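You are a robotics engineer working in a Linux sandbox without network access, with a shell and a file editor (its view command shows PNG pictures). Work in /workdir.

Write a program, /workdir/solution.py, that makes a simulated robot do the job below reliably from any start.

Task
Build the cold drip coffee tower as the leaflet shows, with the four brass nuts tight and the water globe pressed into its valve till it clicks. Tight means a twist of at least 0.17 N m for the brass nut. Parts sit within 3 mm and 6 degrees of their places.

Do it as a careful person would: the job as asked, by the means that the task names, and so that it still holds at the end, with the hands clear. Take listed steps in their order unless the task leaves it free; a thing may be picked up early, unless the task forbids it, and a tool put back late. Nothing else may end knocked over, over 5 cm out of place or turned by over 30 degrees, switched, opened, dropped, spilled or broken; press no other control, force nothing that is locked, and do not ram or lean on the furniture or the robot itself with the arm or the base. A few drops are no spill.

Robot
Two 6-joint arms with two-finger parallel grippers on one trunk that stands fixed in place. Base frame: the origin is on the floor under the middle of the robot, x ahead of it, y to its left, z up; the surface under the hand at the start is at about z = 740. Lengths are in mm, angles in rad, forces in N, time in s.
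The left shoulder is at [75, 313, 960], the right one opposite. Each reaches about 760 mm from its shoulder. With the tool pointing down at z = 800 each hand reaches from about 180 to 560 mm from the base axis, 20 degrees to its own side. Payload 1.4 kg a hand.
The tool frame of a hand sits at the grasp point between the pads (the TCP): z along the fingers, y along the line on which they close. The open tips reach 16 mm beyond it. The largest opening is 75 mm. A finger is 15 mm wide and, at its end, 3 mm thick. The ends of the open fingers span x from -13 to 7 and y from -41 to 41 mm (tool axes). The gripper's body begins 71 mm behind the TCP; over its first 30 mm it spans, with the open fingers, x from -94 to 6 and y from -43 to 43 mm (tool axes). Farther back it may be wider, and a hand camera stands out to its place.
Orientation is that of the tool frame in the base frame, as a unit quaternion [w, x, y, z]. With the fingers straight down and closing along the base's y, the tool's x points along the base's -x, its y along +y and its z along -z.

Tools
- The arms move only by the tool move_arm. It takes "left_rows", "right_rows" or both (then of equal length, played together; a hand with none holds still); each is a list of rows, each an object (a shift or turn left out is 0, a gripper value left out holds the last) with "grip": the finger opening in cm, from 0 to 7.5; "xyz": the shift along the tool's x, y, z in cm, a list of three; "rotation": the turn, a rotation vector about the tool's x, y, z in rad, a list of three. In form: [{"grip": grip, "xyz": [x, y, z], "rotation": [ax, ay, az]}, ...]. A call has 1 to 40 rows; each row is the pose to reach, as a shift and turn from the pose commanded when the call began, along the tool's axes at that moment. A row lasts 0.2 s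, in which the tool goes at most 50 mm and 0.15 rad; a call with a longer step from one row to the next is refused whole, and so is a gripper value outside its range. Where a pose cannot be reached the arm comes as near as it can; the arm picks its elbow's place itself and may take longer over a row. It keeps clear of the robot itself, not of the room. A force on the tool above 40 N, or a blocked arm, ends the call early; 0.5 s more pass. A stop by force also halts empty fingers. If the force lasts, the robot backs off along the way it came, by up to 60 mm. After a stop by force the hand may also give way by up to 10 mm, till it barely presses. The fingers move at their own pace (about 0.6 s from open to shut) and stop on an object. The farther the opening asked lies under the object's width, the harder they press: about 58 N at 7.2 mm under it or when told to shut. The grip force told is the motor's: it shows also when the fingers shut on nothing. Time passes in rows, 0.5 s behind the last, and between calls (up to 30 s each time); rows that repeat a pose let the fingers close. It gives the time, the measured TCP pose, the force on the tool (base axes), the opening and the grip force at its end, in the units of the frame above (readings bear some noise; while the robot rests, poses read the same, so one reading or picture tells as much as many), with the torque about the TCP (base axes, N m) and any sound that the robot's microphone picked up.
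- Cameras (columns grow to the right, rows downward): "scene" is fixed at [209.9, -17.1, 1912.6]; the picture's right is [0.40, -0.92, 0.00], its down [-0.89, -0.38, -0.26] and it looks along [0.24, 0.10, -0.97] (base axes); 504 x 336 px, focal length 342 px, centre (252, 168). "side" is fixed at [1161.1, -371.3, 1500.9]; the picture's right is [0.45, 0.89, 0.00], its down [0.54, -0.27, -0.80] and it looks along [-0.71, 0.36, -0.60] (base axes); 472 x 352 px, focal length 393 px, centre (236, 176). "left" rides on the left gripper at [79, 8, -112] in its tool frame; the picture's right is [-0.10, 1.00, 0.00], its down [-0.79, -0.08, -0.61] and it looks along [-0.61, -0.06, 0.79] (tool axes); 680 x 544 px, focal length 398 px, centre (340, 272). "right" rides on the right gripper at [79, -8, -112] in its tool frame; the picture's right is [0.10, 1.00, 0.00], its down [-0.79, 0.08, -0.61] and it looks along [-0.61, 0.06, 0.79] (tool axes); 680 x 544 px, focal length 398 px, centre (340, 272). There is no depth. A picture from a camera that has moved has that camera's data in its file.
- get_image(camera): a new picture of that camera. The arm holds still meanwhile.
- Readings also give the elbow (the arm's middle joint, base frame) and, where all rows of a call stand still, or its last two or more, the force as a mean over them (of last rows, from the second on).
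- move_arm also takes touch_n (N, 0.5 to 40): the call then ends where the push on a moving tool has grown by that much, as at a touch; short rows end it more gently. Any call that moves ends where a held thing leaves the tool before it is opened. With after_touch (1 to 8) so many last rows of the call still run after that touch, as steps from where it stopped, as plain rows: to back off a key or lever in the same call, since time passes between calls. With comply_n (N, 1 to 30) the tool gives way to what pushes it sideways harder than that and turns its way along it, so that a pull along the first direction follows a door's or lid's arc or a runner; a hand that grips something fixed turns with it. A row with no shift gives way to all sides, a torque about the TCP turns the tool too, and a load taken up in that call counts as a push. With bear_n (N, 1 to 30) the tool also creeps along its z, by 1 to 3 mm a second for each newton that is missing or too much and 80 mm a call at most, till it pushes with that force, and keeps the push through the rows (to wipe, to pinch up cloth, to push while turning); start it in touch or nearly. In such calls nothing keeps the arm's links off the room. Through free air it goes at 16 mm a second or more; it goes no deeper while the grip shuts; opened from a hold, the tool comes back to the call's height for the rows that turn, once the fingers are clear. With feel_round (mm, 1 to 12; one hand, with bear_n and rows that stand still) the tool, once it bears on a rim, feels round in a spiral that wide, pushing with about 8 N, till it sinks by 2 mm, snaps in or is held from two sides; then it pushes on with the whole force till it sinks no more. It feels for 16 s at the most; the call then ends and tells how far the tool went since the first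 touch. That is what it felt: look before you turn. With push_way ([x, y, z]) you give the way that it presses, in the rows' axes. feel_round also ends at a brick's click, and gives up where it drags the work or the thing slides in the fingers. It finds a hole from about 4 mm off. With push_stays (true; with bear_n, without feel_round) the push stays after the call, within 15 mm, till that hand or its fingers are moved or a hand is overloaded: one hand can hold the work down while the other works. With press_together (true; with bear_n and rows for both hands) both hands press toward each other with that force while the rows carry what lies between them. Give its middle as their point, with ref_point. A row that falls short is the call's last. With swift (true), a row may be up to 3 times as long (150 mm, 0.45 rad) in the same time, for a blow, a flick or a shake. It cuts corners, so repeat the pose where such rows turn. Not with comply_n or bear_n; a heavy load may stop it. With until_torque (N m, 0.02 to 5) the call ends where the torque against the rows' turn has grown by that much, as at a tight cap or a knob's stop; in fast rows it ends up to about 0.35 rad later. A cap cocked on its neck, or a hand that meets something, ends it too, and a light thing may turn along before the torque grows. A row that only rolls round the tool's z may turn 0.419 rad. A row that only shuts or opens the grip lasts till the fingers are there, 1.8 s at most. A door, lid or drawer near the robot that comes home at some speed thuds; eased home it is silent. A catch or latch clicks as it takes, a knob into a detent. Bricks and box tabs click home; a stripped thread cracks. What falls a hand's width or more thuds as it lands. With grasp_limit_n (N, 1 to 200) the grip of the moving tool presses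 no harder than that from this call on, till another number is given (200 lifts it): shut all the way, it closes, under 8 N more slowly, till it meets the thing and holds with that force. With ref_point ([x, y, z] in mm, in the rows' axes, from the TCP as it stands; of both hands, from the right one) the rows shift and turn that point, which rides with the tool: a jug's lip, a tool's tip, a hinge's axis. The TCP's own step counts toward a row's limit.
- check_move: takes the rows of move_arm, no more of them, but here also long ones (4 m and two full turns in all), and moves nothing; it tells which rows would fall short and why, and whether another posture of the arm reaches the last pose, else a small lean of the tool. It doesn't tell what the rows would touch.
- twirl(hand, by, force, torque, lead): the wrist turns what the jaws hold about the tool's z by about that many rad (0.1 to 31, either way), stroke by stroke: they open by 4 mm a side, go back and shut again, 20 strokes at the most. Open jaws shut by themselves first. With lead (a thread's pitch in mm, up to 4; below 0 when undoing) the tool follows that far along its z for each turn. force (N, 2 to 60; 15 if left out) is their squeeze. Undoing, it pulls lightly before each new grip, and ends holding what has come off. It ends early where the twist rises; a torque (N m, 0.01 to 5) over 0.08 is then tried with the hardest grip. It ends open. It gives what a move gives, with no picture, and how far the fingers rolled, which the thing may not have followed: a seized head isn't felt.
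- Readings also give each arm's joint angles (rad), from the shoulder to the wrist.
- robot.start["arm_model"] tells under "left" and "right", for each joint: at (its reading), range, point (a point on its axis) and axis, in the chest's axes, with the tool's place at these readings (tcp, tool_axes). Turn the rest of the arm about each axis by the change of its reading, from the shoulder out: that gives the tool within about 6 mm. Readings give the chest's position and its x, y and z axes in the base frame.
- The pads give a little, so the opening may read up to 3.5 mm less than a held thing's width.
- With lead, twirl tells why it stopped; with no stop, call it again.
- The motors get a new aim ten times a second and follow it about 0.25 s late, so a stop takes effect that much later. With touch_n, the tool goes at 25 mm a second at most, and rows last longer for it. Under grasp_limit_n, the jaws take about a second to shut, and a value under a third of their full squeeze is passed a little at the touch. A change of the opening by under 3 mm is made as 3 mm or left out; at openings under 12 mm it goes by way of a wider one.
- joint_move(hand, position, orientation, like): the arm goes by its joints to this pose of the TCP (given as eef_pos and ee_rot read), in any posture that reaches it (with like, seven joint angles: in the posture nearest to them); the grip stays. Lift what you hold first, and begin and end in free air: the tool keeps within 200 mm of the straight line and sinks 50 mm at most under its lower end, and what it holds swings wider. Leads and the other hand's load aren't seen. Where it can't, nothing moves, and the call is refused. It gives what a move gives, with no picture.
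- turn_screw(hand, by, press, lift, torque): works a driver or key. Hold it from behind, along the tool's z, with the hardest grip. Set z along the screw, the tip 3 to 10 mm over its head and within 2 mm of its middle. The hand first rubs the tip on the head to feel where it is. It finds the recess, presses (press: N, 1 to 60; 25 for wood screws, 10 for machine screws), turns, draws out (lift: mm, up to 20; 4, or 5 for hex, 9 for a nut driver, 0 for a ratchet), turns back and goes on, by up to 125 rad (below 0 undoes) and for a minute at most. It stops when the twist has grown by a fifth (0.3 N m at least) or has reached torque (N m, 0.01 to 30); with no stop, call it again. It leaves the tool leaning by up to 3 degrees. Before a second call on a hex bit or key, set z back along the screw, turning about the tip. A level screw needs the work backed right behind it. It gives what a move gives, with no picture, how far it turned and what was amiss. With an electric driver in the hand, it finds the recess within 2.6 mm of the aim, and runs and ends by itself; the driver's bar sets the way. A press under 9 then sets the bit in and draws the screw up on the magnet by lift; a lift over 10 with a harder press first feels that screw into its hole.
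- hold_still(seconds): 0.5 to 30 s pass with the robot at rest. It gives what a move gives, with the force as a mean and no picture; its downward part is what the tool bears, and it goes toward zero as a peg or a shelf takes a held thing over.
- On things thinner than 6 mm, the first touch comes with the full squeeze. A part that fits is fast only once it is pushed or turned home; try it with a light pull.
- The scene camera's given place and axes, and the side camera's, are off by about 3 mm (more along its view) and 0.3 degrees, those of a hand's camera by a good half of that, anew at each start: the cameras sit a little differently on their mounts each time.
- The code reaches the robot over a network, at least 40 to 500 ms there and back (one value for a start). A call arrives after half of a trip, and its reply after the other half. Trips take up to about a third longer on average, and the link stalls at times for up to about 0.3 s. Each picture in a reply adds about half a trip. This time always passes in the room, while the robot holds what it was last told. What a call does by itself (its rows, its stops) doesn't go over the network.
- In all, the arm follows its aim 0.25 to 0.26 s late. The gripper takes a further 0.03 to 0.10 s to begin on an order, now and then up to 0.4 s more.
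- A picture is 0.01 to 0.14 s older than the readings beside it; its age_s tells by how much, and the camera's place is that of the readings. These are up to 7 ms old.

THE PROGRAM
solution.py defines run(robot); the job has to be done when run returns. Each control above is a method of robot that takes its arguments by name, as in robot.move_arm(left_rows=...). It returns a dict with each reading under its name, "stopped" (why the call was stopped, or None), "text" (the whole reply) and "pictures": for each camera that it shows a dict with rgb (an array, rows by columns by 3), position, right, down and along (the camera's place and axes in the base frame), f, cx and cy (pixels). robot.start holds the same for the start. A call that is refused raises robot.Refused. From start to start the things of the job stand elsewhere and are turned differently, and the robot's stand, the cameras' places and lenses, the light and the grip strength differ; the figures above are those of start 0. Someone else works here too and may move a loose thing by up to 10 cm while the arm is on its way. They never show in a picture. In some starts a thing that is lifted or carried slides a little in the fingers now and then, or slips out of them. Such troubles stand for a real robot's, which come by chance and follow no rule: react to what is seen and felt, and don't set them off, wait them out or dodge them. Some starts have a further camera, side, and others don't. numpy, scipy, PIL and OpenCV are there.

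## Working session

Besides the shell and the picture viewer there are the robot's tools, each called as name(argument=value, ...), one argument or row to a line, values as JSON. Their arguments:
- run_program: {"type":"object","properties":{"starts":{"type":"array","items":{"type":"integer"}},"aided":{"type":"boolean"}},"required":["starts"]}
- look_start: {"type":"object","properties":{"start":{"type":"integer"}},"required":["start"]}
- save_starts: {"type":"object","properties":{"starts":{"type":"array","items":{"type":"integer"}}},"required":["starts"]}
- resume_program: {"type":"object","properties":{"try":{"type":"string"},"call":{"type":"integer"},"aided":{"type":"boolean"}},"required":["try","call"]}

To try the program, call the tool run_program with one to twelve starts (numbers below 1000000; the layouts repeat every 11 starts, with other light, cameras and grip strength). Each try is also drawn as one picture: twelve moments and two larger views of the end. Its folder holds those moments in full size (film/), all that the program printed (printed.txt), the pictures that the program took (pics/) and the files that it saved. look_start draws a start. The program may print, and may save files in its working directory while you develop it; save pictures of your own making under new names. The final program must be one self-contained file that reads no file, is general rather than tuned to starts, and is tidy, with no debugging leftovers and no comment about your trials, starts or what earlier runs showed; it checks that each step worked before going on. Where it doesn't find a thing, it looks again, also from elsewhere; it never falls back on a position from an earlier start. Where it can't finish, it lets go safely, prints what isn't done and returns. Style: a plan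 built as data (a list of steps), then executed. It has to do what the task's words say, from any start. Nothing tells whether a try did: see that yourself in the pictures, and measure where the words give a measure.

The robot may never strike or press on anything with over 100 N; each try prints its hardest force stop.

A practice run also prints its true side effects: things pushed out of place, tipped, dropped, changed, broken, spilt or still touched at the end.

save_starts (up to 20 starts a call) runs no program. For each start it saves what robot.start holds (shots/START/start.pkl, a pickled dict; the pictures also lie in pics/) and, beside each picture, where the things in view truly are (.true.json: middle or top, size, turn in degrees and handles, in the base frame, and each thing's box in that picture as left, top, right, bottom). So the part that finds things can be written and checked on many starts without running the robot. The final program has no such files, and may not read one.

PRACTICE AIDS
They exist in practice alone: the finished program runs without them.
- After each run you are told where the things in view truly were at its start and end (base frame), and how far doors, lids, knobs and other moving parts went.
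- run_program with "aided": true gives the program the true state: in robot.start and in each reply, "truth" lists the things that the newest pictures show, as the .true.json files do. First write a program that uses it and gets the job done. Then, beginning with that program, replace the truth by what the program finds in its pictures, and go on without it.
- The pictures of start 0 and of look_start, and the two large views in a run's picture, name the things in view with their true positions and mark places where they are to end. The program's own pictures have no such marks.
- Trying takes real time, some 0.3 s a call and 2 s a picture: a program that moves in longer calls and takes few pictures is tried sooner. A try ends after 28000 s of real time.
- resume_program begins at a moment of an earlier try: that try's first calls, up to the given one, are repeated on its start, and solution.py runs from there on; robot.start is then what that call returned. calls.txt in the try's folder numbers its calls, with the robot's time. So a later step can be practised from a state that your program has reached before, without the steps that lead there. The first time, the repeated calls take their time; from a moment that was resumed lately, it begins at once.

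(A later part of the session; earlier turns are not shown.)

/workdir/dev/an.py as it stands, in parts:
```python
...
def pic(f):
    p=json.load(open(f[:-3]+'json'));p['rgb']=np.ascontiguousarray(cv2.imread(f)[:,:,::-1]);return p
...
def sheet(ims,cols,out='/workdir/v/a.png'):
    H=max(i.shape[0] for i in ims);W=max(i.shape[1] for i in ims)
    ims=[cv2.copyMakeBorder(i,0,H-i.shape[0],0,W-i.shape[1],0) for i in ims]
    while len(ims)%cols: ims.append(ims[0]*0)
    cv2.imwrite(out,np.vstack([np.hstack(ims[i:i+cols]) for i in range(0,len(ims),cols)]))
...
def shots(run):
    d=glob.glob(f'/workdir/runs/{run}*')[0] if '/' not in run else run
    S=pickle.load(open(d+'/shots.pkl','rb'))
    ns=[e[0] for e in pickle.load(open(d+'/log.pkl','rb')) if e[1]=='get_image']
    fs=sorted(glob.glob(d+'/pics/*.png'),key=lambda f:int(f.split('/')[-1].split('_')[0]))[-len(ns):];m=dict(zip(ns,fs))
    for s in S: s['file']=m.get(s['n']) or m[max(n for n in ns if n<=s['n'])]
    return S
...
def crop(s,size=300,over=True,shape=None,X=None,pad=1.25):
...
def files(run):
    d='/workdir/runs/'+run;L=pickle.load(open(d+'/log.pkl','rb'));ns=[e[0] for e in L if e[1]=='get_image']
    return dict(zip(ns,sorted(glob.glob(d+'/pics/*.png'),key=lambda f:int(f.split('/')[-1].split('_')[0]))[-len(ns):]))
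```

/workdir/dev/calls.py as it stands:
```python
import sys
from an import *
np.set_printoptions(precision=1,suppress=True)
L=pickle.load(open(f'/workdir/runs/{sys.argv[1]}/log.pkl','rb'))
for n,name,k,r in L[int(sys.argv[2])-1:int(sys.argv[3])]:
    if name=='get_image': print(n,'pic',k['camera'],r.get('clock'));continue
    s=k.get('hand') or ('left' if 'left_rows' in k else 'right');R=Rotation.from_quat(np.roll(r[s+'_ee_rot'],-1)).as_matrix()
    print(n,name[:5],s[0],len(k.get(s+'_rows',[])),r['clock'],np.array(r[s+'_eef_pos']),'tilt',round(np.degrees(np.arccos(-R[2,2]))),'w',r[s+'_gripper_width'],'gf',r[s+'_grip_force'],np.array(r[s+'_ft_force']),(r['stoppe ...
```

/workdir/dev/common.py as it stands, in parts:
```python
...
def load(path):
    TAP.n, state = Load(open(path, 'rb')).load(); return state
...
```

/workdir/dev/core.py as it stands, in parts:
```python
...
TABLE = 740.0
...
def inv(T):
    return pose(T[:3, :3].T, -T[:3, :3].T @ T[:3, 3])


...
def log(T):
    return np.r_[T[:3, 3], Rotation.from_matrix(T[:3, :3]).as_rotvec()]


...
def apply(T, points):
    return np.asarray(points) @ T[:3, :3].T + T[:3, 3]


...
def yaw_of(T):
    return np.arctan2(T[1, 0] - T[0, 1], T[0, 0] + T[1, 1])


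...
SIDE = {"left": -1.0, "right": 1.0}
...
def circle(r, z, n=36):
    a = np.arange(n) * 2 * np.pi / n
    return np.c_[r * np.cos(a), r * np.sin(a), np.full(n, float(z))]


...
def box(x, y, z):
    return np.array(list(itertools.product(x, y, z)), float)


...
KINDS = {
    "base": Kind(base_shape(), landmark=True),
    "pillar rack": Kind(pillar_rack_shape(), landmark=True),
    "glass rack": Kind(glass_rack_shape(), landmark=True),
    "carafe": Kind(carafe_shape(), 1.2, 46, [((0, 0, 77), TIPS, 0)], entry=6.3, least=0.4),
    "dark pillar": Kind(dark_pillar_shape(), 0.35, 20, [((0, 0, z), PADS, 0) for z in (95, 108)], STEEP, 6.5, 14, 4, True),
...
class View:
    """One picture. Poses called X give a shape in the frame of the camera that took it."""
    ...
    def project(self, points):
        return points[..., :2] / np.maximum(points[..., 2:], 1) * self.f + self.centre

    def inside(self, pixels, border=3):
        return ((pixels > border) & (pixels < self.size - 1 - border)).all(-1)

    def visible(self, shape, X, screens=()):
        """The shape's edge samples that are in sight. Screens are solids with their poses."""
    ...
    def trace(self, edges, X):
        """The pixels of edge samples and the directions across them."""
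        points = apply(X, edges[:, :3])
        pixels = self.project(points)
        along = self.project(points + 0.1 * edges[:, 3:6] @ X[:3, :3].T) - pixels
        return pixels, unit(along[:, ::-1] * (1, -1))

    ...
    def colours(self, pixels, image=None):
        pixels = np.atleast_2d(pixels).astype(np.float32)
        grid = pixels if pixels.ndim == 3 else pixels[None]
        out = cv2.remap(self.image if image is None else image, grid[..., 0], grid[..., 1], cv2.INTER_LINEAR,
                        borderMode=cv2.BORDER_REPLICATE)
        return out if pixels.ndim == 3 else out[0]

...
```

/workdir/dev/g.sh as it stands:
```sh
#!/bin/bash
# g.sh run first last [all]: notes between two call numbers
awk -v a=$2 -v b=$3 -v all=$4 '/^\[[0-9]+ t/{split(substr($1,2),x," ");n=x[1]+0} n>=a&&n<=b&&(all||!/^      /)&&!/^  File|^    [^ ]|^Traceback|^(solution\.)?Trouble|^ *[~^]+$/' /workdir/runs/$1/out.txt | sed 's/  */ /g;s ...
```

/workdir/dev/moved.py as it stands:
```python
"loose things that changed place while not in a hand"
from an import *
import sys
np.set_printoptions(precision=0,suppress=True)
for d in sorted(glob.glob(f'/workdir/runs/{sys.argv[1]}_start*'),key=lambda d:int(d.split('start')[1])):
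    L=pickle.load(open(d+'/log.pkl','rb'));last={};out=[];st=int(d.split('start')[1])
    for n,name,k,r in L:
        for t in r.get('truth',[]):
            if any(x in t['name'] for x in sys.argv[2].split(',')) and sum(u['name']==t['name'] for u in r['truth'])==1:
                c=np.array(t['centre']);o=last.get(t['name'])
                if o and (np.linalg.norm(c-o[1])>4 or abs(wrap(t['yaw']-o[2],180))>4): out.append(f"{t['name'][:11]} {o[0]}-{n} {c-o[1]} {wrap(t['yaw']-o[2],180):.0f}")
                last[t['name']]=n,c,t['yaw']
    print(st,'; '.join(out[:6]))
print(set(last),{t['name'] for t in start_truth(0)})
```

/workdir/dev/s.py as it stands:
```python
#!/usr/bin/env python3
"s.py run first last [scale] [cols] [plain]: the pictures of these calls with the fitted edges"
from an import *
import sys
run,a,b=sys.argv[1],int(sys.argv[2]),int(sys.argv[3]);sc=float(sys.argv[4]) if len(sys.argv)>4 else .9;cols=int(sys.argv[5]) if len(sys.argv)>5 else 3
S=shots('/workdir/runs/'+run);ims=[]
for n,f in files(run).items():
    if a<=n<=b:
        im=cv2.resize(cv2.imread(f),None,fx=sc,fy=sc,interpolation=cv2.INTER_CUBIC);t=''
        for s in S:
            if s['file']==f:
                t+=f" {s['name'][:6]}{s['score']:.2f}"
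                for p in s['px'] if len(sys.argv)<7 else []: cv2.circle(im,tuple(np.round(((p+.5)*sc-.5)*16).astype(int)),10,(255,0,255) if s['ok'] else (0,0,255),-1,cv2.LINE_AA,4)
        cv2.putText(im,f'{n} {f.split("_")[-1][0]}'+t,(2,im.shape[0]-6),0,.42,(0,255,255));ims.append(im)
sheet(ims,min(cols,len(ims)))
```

```bash
cd /workdir/dev && python3 - <<'E'
from an import *
for st in (10,3):
    S=shots(f'/workdir/runs/023_start{st}')
    print(st,' '.join(f"{s['n']}{s['cam'][0]}:{s['score']:.2f}" for s in S if s['name']=='pillar rack' and 60<s['n']<215))
import collections
D=collections.defaultdict(list)
for st in (0,6,9,11,1,4,5):
    for s in shots(f'/workdir/runs/023_start{st}'):
        if s['cam'] in('left','right') and s['n']<450: D[s['name']].append(s['score'])
for k,v in D.items(): print(k,len(v),np.percentile(v,[1,3,10,25,50,90]).round(2))
E
python3 s.py 023_start10 112 133 0.5 5 plain
```

```text
10 152r:0.12 161r:0.32 163r:0.22 165r:0.14 173r:0.36 181r:0.37 190r:0.40 200s:0.50 203l:0.27 212s:0.47
3 63r:0.50 65r:0.53 72r:0.28 81r:0.28 83r:0.41 85r:0.39 91r:0.48 101r:0.38 111r:0.40 113r:0.44 115r:0.56 121r:0.32 123r:0.39 125r:0.36 127r:0.38 129r:0.58 131r:0.21 133r:0.19 136r:0.33 147r:0.32 155r:0.32 164r:0.34 174s:0.68 188r:0.76 193r:0.79 200r:0.79 214r:0.84
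base 548 [0.   0.   0.57 0.63 0.7  0.82]
shelf 848 [0.35 0.55 0.66 0.72 0.77 0.84]
glass rack 465 [0.54 0.59 0.66 0.71 0.76 0.84]
cup 96 [0.48 0.52 0.64 0.68 0.75 0.8 ]
valve 17 [0.23 0.34 0.59 0.7  0.75 0.83]
globe 14 [0.4  0.42 0.5  0.54 0.6  0.67]
carafe 67 [0.29 0.51 0.57 0.61 0.65 0.73]
filter 52 [0.49 0.51 0.56 0.62 0.76 0.82]
pillar rack 228 [0.29 0.36 0.62 0.76 0.8  0.86]
dark pillar 930 [0.   0.03 0.5  0.64 0.76 0.86]
nut 117 [0.31 0.52 0.63 0.67 0.74 0.84]
lid 8 [0.8  0.8  0.81 0.81 0.82 0.86]
pale pillar 767 [0.38 0.53 0.65 0.72 0.76 0.84]
```

View /workdir/v/a.png

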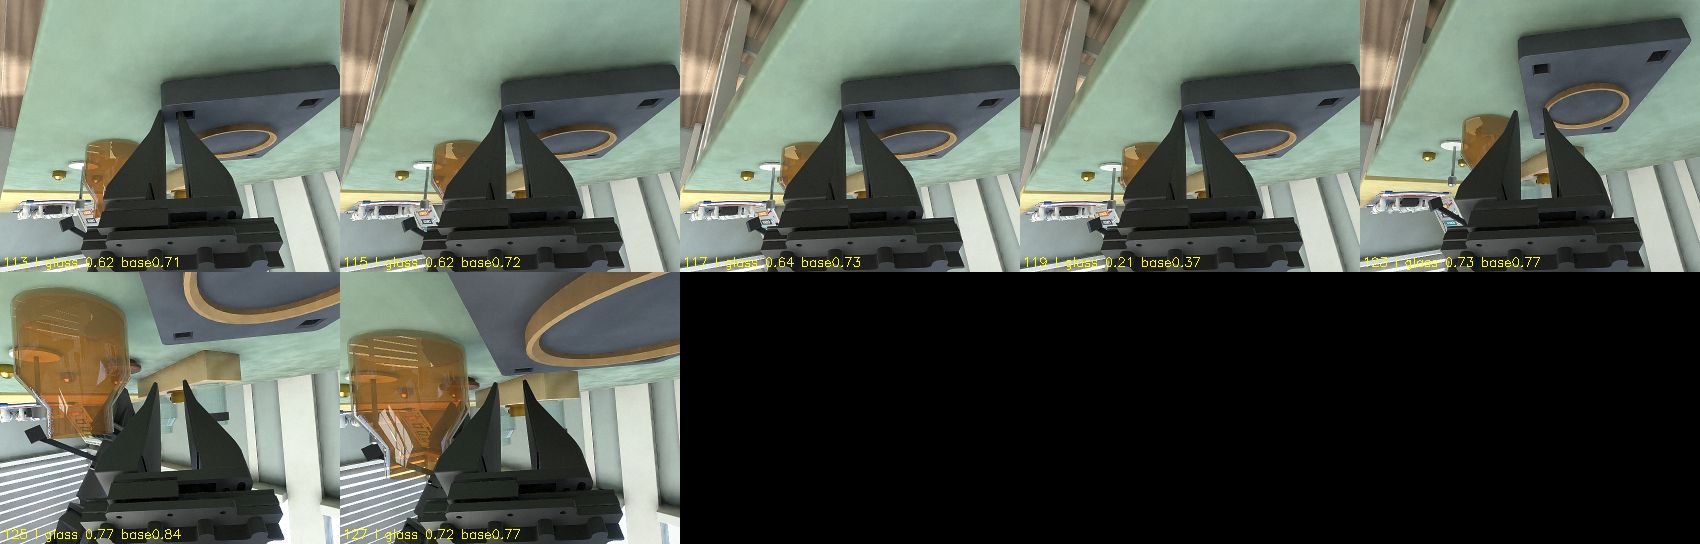

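```bash
cd /workdir/dev && python3 moved.py 023 carafe,filter,base | cut -c1-330 | sed -n '4p;11p'; python3 - <<'E'
from an import *
np.set_printoptions(precision=1,suppress=True)
for st in (10,3):
    S=shots(f'/workdir/runs/023_start{st}')
    for s in S:
        if s['name']=='pillar rack' and (s['n']<66 or 173<s['n']<202): W=s['C']@s['X'];print(st,s['n'],s['cam'],round(s['score'],2),W[:2,3],round(np.degrees(yaw_of(W)),1),end=' | ')
    print()
F=files('023_start10');sc=[n for n,f in F.items() if 'scene' in f and n<200];print(sc)
ims=[cv2.resize(cv2.imread(F[n])[60:300,100:420],None,fx=1.6,fy=1.6) for n in sc[:2]+sc[-4:]];sheet(ims,3)
E
```

```text
3 stone tower 109-110 [-7. -3.  0.] 8; stone tower 111-112 [-7. -3.  0.] 7; stone tower 113-114 [-8. -4.  0.] 8; stone tower 115-116 [-8. -3.  0.] 7; stone tower 117-118 [-10.  -4.   0.] 8; stone tower 119-120 [-10.  -2.   0.] 7
10 stone tower 93-94 [-6. -3.  0.] 7; stone tower 95-96 [-7. -2.  0.] 7; stone tower 97-98 [-8. -3.  0.] 7; stone tower 99-100 [-8. -3.  0.] 7; stone tower 101-102 [-9. -2.  0.] 7; stone tower 103-104 [-10.  -1.   0.] 7
10 5 scene 0.62 [411.4 301.1] -111.8 | 10 9 left 0.47 [400.8 298.5] -112.7 | 10 42 right 0.56 [400.2 300.4] -112.7 | 10 44 right 0.58 [399.7 300.7] -112.5 | 10 181 right 0.37 [395. 300.] -112.3 | 10 190 right 0.4 [395.6 299.8] -112.3 | 10 200 scene 0.5 [408.6 313.4] -113.7 | 
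3 5 scene 0.54 [417.4 276.1] -76.0 | 3 9 left 0.29 [416.1 276.3] -76.6 | 3 22 right 0.26 [411.  274.2] -74.7 | 3 24 right 0.21 [417.8 274.5] -77.1 | 3 41 left 0.34 [416.8 275.3] -78.7 | 3 43 left 0.31 [416.5 275.2] -78.9 | 3 63 right 0.5 [416.3 276.6] -78.4 | 3 65 right 0.53 [416.5 276.8] -78.5 | 3 174 scene 0.68 [396.7 274.6] -79.6 | 3 188 right 0.76 [398.9 272.4] -80.2 | 3 193 right 0.79 [398.8 272.7] -80.2 | 3 200 right 0.79 [398.7 272.7] -80.2 | 
[5, 20, 155, 158, 159, 197]
```

View /workdir/v/a.png

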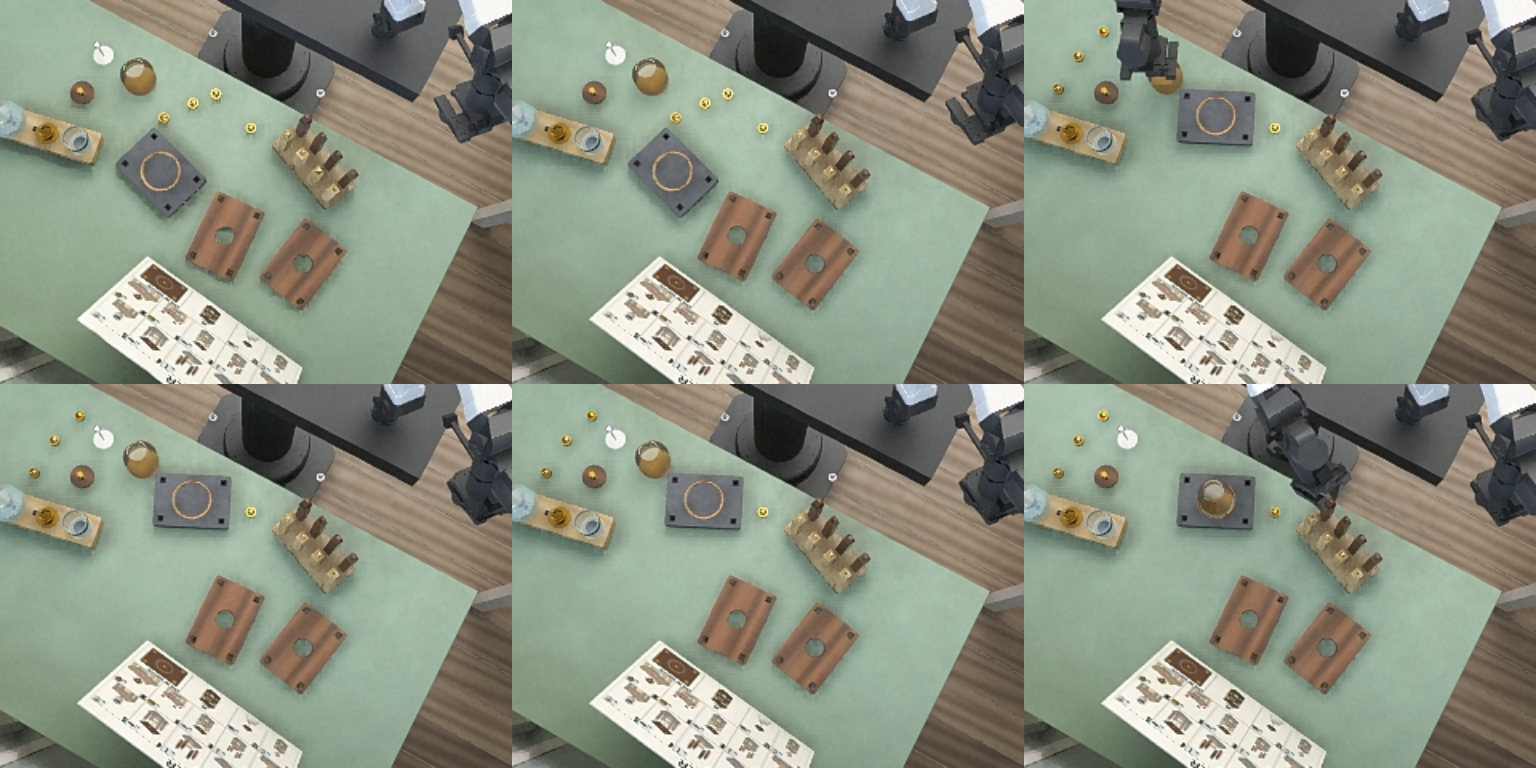

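```bash
cd /workdir/dev && python3 - <<'E'
from an import *
np.set_printoptions(precision=0,suppress=True)
L=pickle.load(open('/workdir/runs/023_start8/log.pkl','rb'));last=None
for n,name,k,r in L[715:800]:
    ts=[(t['centre'],t['tilt']) for t in r.get('truth',[]) if t['name']=='brass nut' and t['centre'][2]>760]
    if 'truth' in r and str(ts)!=last and ts: print(n,k.get('camera'),ts);last=str(ts)
    if r.get('heard'): print(n,r['heard'])
E
./g.sh 023_start8 715 790 | head -40 | cut -c1-130; for s in 0 1 2 3 4 5 6 7 8 9 10 11; do echo "$s: $(grep -h -E "guess" ../runs/023_start$s/out.txt | sed 's/  */ /g;s/ t[0-9]*\] guess//' | head -4 | tr '\n' ' ')"; done
```

```text
734 thud, thud, thud, thud
735 thud, thud, thud
[717 t1733] closed 22.6 [-2.66 1.28 0.63] [-0.18 -0.48 0.08]
[718 t1735] lifted 22.6 [-0.7 0.4 -2.9]
[721 t1740] SLID? left nut True
[726 t1751] SLID? left nut True
[727 t1751] SLID? right nut True
[727 t1751] aligned [-3.66 12.15 10.97] [3.35 0.61 0.59]
[731 t1763] gap [0.83 0.44 0.82] [0.31 0.06 -0.15] [4. 2.6 2.3]
[732 t1766] gap [1.59 -2.22 -3.92] [-0.84 -0.29 -0.04] [-0.6 0.2 -2.6]
[733 t1767] gap [1.65 -2.15 -3.98] [-0.81 -0.39 0.04] [-1. -1.6 -3.2]
[737 t1770] placed nut [0.11 0.1 -6.08] [-0.04 -0.1 -0.]
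nut 2: the nut sits askew
<run_path>.Trouble: the nut sits askew
[741 t1770] MISHAP
[744 t1784] fit nut right 0.43 51.0
nut 2: the nut is not where it should be
<run_path>.Trouble: the nut is not where it should be
[750 t1790] MISHAP
[753 t1798] guess nut [434.42 -65.1 1018.93]
nut 2: no grip takes the nut to its place
<run_path>.Trouble: no grip takes the nut to its place
[761 t1808] MISHAP
nut 2: no grip takes the nut to its place
<run_path>.Trouble: no grip takes the nut to its place
[767 t1816] MISHAP
nut 2: no grip takes the nut to its place
<run_path>.Trouble: no grip takes the nut to its place
[772 t1816] MISHAP
nut 2: no grip takes the nut to its place
<run_path>.Trouble: no grip takes the nut to its place
[777 t1816] MISHAP
Not done: nut 2, nut 3, nut 4, valve, globe, lid, hands clear
0: [51 nut [392.5 -75. 740. ] [519 base [411.15 4.29 739.63] [535 base [411.15 4.28 739.56] 
1: [298 dark pillar [334.55 38.79 763.68] [327 dark pillar [334.65 38.76 763.61] [356 dark pillar [334.78 38.82 763.57] [385 dark pillar [334.76 38.74 763.5 ] 
2: [515 base [439.36 9.02 739.64] [554 nut [346.81 -89.2 740. ] [568 nut [ 365. -242.5 740. ] [590 pale pillar [519.03 -15.59 895.81] 
3: [175 dark pillar [376.7 244.2 759.02] 
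4: [248 shelf [552.5 242.5 740. ] [252 shelf [552.5 165. 740. ] [448 pale pillar [425.77 85.1 895.92] [477 pale pillar [415.2 90.42 895.9 ] 
5: [70 nut [ 440. -325. 740.] [567 base [443.23 33.22 739.55] [634 nut [ 524.18 10.77 1021.86] [638 nut [560. 12.5 740. ] 
6: [449 base [425.35 7.19 739.49] [515 nut [ 497.36 18.75 1023.28] [519 nut [612.5 5. 740. ] [526 nut [ 562.5 -127.5 740. ] 
7: [61 nut [ 372.5 -122.5 740. ] [94 nut [ 372.5 -122.5 740. ] [106 nut [ 370. -125. 740.] [226 base [430. 7.5 740. ] 
8: [510 dark pillar [493.86 89.83 764.24] [607 shelf [622.5 225. 740. ] [632 base [463.56 12.72 739.65] [753 nut [ 434.42 -65.1 1018.93] 
9: [520 base [411.48 -1.69 739.75] 
10: [159 carafe [ 392.5 -140. 740. ] [201 dark pillar [355.42 254.31 758.92] [213 dark pillar [346.07 255.99 754.08] [256 dark pillar [369.56 289.88 759.09] 
11: [472 nut [ 509.43 -10.21 1023.07] [483 nut [ 508.58 0.21 1033. ] [487 nut [492.5 -50. 740. ] [491 nut [ 430. -135. 740.] 
```

```bash
cd /workdir/dev && ./g.sh 023_start8 708 737 all | grep -E "nut|gap" | cut -c1-100; python3 calls.py 023_start8 716 736 | grep -v pic| cut -c1-150; python3 - <<'E'
from an import *
S=shots('/workdir/runs/023_start8');F=files('023_start8');ims=[]
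for n in (713,715,721,726,727,736,737,745):
    if n not in F: continue
    ss=[s for s in S if s['n']==n and s['name']=='nut'];im=cv2.imread(F[n]);c=ss[-1]['px'].mean(0).astype(int)
    im=cv2.resize(cv2.getRectSubPix(im,(160,130),tuple(map(float,c))),None,fx=2.6,fy=2.6,interpolation=cv2.INTER_CUBIC)
    for p in ss[-1]['px']: cv2.circle(im,tuple(np.round((p-c+(79.5,64.5)+.5)*2.6-.5).astype(int)),1,(255,0,255),-1)
    cv2.putText(im,f"{n} {ss[-1]['cam']} {ss[-1]['score']:.2f}",(3,15),0,.5,(0,255,255));ims.append(im)
sheet(ims,4)
E
```

```text
[708 t1713] fit nut right 0.41 37.0
 right nut ok 0.60 s1 n59 d[0.2 -0.2 0.2]
 right nut ok 0.60 s1 n59 d[-0.1 -0.2 0.2]
 right nut ok 0.53 s0 n54 d[-0.5 -0.2 0.3]
 left nut NO 0.45 s1 n57 d[-0.8 -0.4 0.4]
 left nut ok 0.56 s18 n52 d[3.4 1.6 -12.4]
[721 t1740] SLID? left nut True
 left nut NO 0.28 s4 n49 d[-0.6 -0.4 -1.8]
 left nut ok 0.59 s10 n64 d[8.2 3.8 -2.7]
[726 t1751] SLID? left nut True
 right nut NO 0.23 s1 n57 d[-0.2 -0.2 -0.2]
 right nut ok 0.49 s5 n57 d[3.5 2.6 6.5]
[727 t1751] SLID? right nut True
[731 t1763] gap [0.83 0.44 0.82] [0.31 0.06 -0.15] [4. 2.6 2.3]
[732 t1766] gap [1.59 -2.22 -3.92] [-0.84 -0.29 -0.04] [-0.6 0.2 -2.6]
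[733 t1767] gap [1.65 -2.15 -3.98] [-0.81 -0.39 0.04] [-1. -1.6 -3.2]
 right nut NO 0.15 s7 n60 d[-2.1 2.3 -3.]
 left nut ok 0.74 s9 n16 d[0.1 -0.1 -6.2]
[737 t1770] placed nut [0.11 0.1 -6.08] [-0.04 -0.1 -0.]
nut 2: the nut sits askew
<run_path>.Trouble: the nut sits askew
716 move_ r 10 1731.2 [ 524.4 -228.2  755.9] tilt 37 w 37.8 gf 0.5 [-2.9 -0.9  1.8]  
717 move_ r 3 1732.6 [ 524.3 -227.7  756.1] tilt 37 w 22.6 gf 58.0 [ 0.6 -0.4  1.4]  
718 move_ r 6 1734.6 [ 521.2 -228.1  768.3] tilt 36 w 22.6 gf 58.4 [-0.7  0.4 -2.9]  
719 move_ r 20 1739.8 [ 434.2  -70.2 1057.5] tilt 37 w 22.6 gf 58.4 [-4.7 -3.4 -4.4]  
722 move_ r 3 1742.8 [ 430.4  -70.4 1058.3] tilt 38 w 22.6 gf 57.8 [4.2 1.8 2.2]  
723 move_ r 10 1745.6 [ 431.3  -70.6 1058.1] tilt 38 w 22.6 gf 57.5 [1.  1.6 0.2]  
724 move_ r 10 1748.5 [ 430.4  -67.1 1060.9] tilt 39 w 22.6 gf 58.1 [-5.7 -4.1 -5.7]  
725 move_ r 10 1751.2 [ 431.2  -67.3 1059.6] tilt 39 w 22.6 gf 57.8 [1.8 0.4 0.4]  
728 move_ r 10 1755.3 [ 420.4  -71.7 1057.6] tilt 35 w 22.6 gf 58.0 [-0.8 -0.2 -2. ]  
729 move_ r 10 1758.2 [ 422.6  -72.3 1060. ] tilt 36 w 22.6 gf 58.3 [-2.4 -1.3 -2.9]  
730 move_ r 10 1761.1 [ 420.1  -71.8 1057.4] tilt 35 w 22.6 gf 57.7 [1.7 1.9 0.4]  
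731 move_ r 5 1762.9 [ 422.   -72.8 1050.5] tilt 36 w 22.6 gf 58.3 [4.  2.6 2.3]  
732 move_ r 10 1765.7 [ 419.8  -74.1 1046.1] tilt 34 w 22.6 gf 58.0 [-0.6  0.2 -2.6]  
733 move_ r 2 1767.0 [ 419.9  -74.  1046. ] tilt 34 w 22.6 gf 57.9 [-1.  -1.6 -3.2]  
734 move_ r 3 1768.4 [ 421.1  -73.3 1046.8] tilt 35 w 38.4 gf 0.0 [2.9 1.2 2. ]  thud, thud, thud, thud
735 move_ r 3 1769.9 [ 421.5  -72.9 1053.8] tilt 35 w 38.4 gf 0.0 [-3.9 -2.1 -4.2]  thud, thud, thud
```

View /workdir/v/a.png

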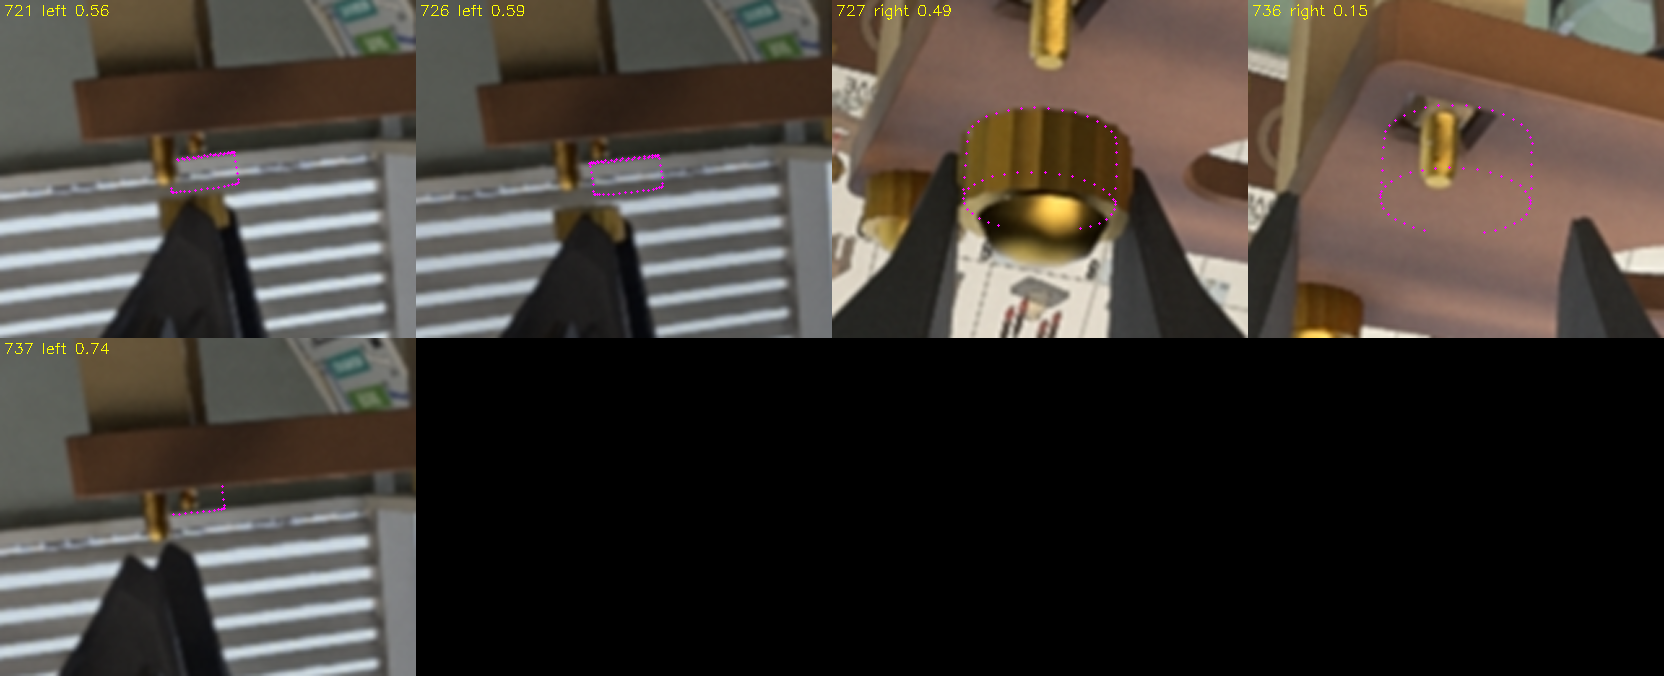

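```bash
cd /workdir/dev && export OMP_NUM_THREADS=1 OPENBLAS_NUM_THREADS=1 && sed -n 40,80p an.py | grep -A14 "def files\|def shots" | head -30; cat > col.py <<'E'
from an import *
import collections
np.set_printoptions(precision=2,suppress=True)
D=collections.defaultdict(list);rng=np.random.default_rng(0)
for st in range(12):
    d=f'/workdir/runs/023_start{st}';S=[s for s in shots(d) if s['score']>.6 and s['cam'] in SIDE and len(s['px'])>30]
    ref={};tab=collections.defaultdict(list)
    byf=collections.defaultdict(list)
    for s in S: byf[s['file']].append(s)
    fs=list(byf);fs=fs[:8]+[fs[i] for i in rng.choice(len(fs),min(70,len(fs)),replace=False)]
    rows=[]
    for f in fs:
        p=pic(f);v=View(p);t=np.log(cv2.GaussianBlur(v.rgb.astype(np.float32),(0,0),.7)+4);warm=t[...,0]-t[...,2];red=t[...,0]-t[...,1]
        C=byf[f][0]['C'];P=apply(inv(C),box(np.arange(330,800,10),np.arange(-550,550,10),(TABLE,)));P=v.project(P[(P[:,2]>20)&v.inside(v.project(P))])
        cam=byf[f][0]['cam']
        if len(P)>600:
            r=v.colours(P,red);w=v.colours(P,warm);tab[cam].append(np.median(w[r<=np.percentile(r,40)]))
        for s in byf[f]:
            e=v.visible(KINDS[s['name']].shape,s['X']);px,ac=v.trace(e,s['X']);k=cdist(px,s['px']).min(1)<.1;px,ac=px[k],ac[k]
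            if len(px): rows.append((s['name'],cam,np.maximum(v.colours(px+2*ac,warm),v.colours(px-2*ac,warm))))
    print(st,{c:np.percentile(x,[10,50,90]) for c,x in tab.items()})
    for name,cam,w in rows: D[name].append((st,cam,w-np.median(tab[cam])))
for k,v in D.items():
    allw=np.concatenate([x[2] for x in v]);med=np.array([np.percentile(x[2],30) for x in v])
    print(k,len(v),'samples',np.percentile(allw,[2,10,25,50,90]),'30th pct per fit',np.percentile(med,[1,5,25,50]))
E
time python3 col.py
```

```text
def shots(run):
    d=glob.glob(f'/workdir/runs/{run}*')[0] if '/' not in run else run
    S=pickle.load(open(d+'/shots.pkl','rb'))
    ns=[e[0] for e in pickle.load(open(d+'/log.pkl','rb')) if e[1]=='get_image']
    fs=sorted(glob.glob(d+'/pics/*.png'),key=lambda f:int(f.split('/')[-1].split('_')[0]))[-len(ns):];m=dict(zip(ns,fs))
    for s in S: s['file']=m.get(s['n']) or m[max(n for n in ns if n<=s['n'])]
    return S
def shot_view(s): return View(pic(s['file']))
def shot_screens(s): return [(Solid(p.astype(float)),T) for p,T in s['screens']]
def crop(s,size=300,over=True,shape=None,X=None,pad=1.25):
    v=shot_view(s);X=s['X'] if X is None else X;sh=shape or KINDS[s['name']].shape
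    u=v.project(apply(X,sh.skin()));c=(u.min(0)+u.max(0))/2;h=max((u.max(0)-u.min(0)).max()/2*pad,15);k=size/2/h
    M=np.array([[k,0,size/2-k*c[0]],[0,k,size/2-k*c[1]]])
    im=cv2.warpAffine(np.ascontiguousarray(v.rgb[:,:,::-1]),M,(size,size),flags=cv2.INTER_CUBIC)
    if over:
--
def files(run):
    d='/workdir/runs/'+run;L=pickle.load(open(d+'/log.pkl','rb'));ns=[e[0] for e in L if e[1]=='get_image']
    return dict(zip(ns,sorted(glob.glob(d+'/pics/*.png'),key=lambda f:int(f.split('/')[-1].split('_')[0]))[-len(ns):]))
0 {'left': array([-0.12, -0.12, -0.06]), 'right': array([-0.05, -0.04, -0.  ])}
1 {'left': array([-0.04, -0.04, -0.02]), 'right': array([-0.13, -0.11, -0.1 ])}
2 {'left': array([-0.03, -0.03, -0.01]), 'right': array([0.03, 0.05, 0.13])}
3 {'left': array([0.04, 0.04, 0.05]), 'right': array([0.05, 0.06, 0.08])}
4 {'left': array([0.05, 0.06, 0.08]), 'right': array([0.01, 0.02, 0.04])}
5 {'left': array([-0.08, -0.07, -0.06]), 'right': array([-0.1 , -0.07,  0.15])}
6 {'left': array([0.02, 0.03, 0.13]), 'right': array([0.01, 0.02, 0.06])}
7 {'left': array([-0.05, -0.04, -0.02]), 'right': array([-0.03, -0.01, -0.  ])}
8 {'left': array([0.05, 0.06, 0.06]), 'right': array([0.  , 0.03, 0.05])}
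9 {'left': array([-0.06, -0.05, -0.04]), 'right': array([-0.01,  0.01,  0.34])}
10 {'left': array([-0.07, -0.06, -0.03]), 'right': array([-0.09, -0.07,  0.09])}
11 {'left': array([0.02, 0.03, 0.04]), 'right': array([0.05, 0.07, 0.12])}
base 387 samples [-0.1  -0.06 -0.01  0.1   0.62] 30th pct per fit [-0.1  -0.06 -0.02 -0.  ]
shelf 826 samples [0.05 0.25 0.37 0.49 0.73] 30th pct per fit [0.11 0.2  0.33 0.39]
glass rack 419 samples [-0.07  0.03  0.32  0.43  0.54] 30th pct per fit [-0.01  0.22  0.32  0.35]
cup 97 samples [-0.12 -0.08 -0.04  0.01  0.14] 30th pct per fit [-0.12 -0.09 -0.04 -0.02]
valve 43 samples [0.01 0.13 0.49 0.9  1.85] 30th pct per fit [0.04 0.06 0.51 0.65]
carafe 42 samples [0.08 0.18 0.27 0.39 0.77] 30th pct per fit [0.17 0.19 0.26 0.3 ]
filter 36 samples [-0.1  -0.03  0.01  0.04  0.13] 30th pct per fit [-0.06 -0.05 -0.01  0.02]
pillar rack 198 samples [0.23 0.31 0.35 0.41 0.5 ] 30th pct per fit [0.24 0.28 0.33 0.36]
dark pillar 630 samples [0.08 0.25 0.4  0.55 0.73] 30th pct per fit [0.19 0.25 0.36 0.46]
nut 179 samples [0.31 0.6  0.73 0.83 1.25] 30th pct per fit [0.4  0.6  0.72 0.76]
lid 24 samples [0.25 0.35 0.45 0.55 1.24] 30th pct per fit [0.21 0.41 0.45 0.49]
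pale pillar 661 samples [0.09 0.36 0.48 0.56 0.71] 30th pct per fit [0.11 0.3  0.45 0.51]
globe 12 samples [-0.12 -0.09 -0.04 -0.01  0.32] 30th pct per fit [-0.06 -0.06 -0.04 -0.03]
real	0m38.696s
user	0m36.209s
sys	0m0.649s
```

```bash
cd /workdir/dev && python3 - <<'E'
from an import *
for st in (1,2,4,5,6,7,8,11):
    L=pickle.load(open(f'/workdir/runs/023_start{st}/log.pkl','rb'));seen={}
    for n,name,k,r in L[-120:]:
        for t in r.get('truth',[]):
            if t['tilt']>8: seen[t['name'],tuple(np.round(np.array(t['centre'])/8))]=(t['name'],t['centre'],t['tilt'])
    print(st,list(seen.values())[-6:])
E
cat dry.py | head -50
```

```text
1 [('dark pillar', [331.0, 176.0, 10.0], 90)]
2 [('pale pillar', [342.0, -205.0, 750.0], 90), ('pale pillar', [442.0, -40.0, 905.0], 90), ('brass nut', [206.0, -498.0, 1008.0], 24)]
4 [('pale pillar', [193.0, 472.0, 950.0], 17), ('pale pillar', [140.0, 335.0, 27.0], 93), ('pale pillar', [60.0, 357.0, 10.0], 90)]
5 [('glass grounds cup', [366.0, 76.0, 924.0], 92), ('glass grounds cup', [368.0, 73.0, 924.0], 91), ('glass grounds cup', [372.0, 68.0, 924.0], 91), ('glass grounds cup', [373.0, 68.0, 924.0], 91), ('glass grounds cup', [361.0, 73.0, 927.0], 95), ('glass grounds cup', [355.0, 72.0, 924.0], 91)]
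6 []
7 [('tower shelf', [385.0, 480.0, 756.0], 10), ('brass nut', [375.0, -122.0, 749.0], 180)]
8 []
11 [('dark pillar', [436.0, 103.0, 829.0], 9), ('tower shelf', [376.0, 53.0, 895.0], 9), ('glass grounds cup', [379.0, 50.0, 917.0], 9), ('pale pillar', [325.0, 0.0, 973.0], 14), ('brass nut', [222.0, 498.0, 1008.0], 31), ('brass nut', [505.0, 70.0, 749.0], 153)]
"dry run of the whole plan with perfect perception: tests the planners"
import sys,core
from fake import *
T0=time.time()
def note(*a):
    if a[0] in('fit','aside','drag','base at'): print(f'  [{time.time()-T0:.0f}s t{R.t:.0f}]',*[round(float(x),2) if isinstance(x,(float,np.floating)) else x for x in a],flush=True)
core.note=note;core.keep=lambda *a:0
def mishap(w): raise
core.mishap=mishap
core.press=lambda arm:print('   give',arm.give(arm.q,TIPS,-30*UP)) or True
core.wrench=lambda *a:1
core.World.look=lambda w,name,*wanted:list(wanted)
core.Arm.FRICTION=np.zeros(6);core.Arm.holding=lambda a,q,push=0,twist=0:q
def grip(arm,opening):
    if opening==0: opening=R.width
    arm.synchronise();return arm.send([arm.q],grip=opening)
core.Arm.grip=grip
_pick=core.pick
def pick(w,arm,body,g): R.width=body.kind.width;_pick(w,arm,body,g)
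core.pick=pick
def tow(w,base,corner,track):
    c,arm,g=core.choose_pinch(w,corner,track,w.obstacles(but=[base]));print('  tow',corner[:2],arm and arm.side,round(c,2),track[0][:2,3].round(),round(np.degrees(yaw_of(track[0]))),'->',track[-1][:2,3].round(),round(np.degrees(yaw_of(track[-1]))),f'{time.time()-T0:.0f}s');base.T=track[-1]
core.tow=tow
for st in map(int,sys.argv[1:]):
    R=Fake(st);w=World(R);print('start',st)
    try:
        done={}
        for step in PLAN:
            if not carry_out(w,done,*step): break
    except Trouble as e:
        import traceback;print('TROUBLE',e,[f.name for f in traceback.extract_tb(e.__traceback__)])
```

```bash
cd /workdir/dev && python3 - <<'E'
from an import *
for st,a,b,c in ((7,53,128,(372,-122)),(5,62,72,(440,-325))):
    L=pickle.load(open(f'/workdir/runs/023_start{st}/log.pkl','rb'));last=None
    for n,name,k,r in L[a-1:b]:
        ts=[(t['centre'],t['tilt']) for t in r.get('truth',[]) if t['name']=='brass nut' and np.hypot(*np.subtract(t['centre'][:2],c))<60]
        if ts and str(ts)!=last: print(st,n,ts);last=str(ts)
S=shots('/workdir/runs/023_start7');F=files('023_start7');ims=[]
for s in S:
    if s['name']=='nut' and 56<s['n']<128 and s['cam']!='scene': 
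        im=crop(s,240,over=False,pad=1.6);cv2.putText(im,f"{s['n']} {s['score']:.2f}",(3,15),0,.5,(0,255,255));ims.append(im)
sheet(ims[:14],7)
E
./g.sh 023_start7 53 128 | cut -c1-100 | grep -v -E "gap|run_path|MISHAP"
```

```text
[53 t128] STOP right stopped in row 14 (right hand): the held thing left the tool; the commanded pos
base: the nut slipped from the fingers
[61 t136] guess nut [372.5 -122.5 740.]
[63 t144] aside left 0.3 [362. 440. 740.] 16.0
[68 t159] pick miss [0.69 0.66 0.2] [-0.11 0.37 0.07]
[69 t160] closed 22.4 [-0.19 1.9 0.25] [-0.25 0.29 -0.05]
[70 t162] lifted 22.0 [-0.9 -0.9 -3.4]
[84 t202] placed nut [0.19 0.36 0.] [-0.06 0.14 -0.]
[84 t202] aside left 0.39 [342. -170. 740.] 37.0
base: the nut is not where it should be
[94 t226] guess nut [372.5 -122.5 740.]
[96 t233] aside left 0.39 [342. -170. 740.] 44.0
base: the nut is not where it should be
[106 t259] guess nut [370. -125. 740.]
[110 t269] aside right 0.34 [332. -200. 740.] 16.0
[115 t280] pick miss [-0.24 -0.05 -1.28] [0.03 0.03 0.11]
[117 t284] closed 22.0 [-1.14 -0.28 -1.64] [0.08 -0.1 0.]
[118 t286] lifted 22.0 [1.5 0.9 -2.7]
[128 t305] placed nut [0.8 0.25 0.] [-0.11 0.18 0.01]
[128 t305] drag left 0.86 37.0 [64.45 -56.3 34.3] [464.8 4.14] -91.88
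```

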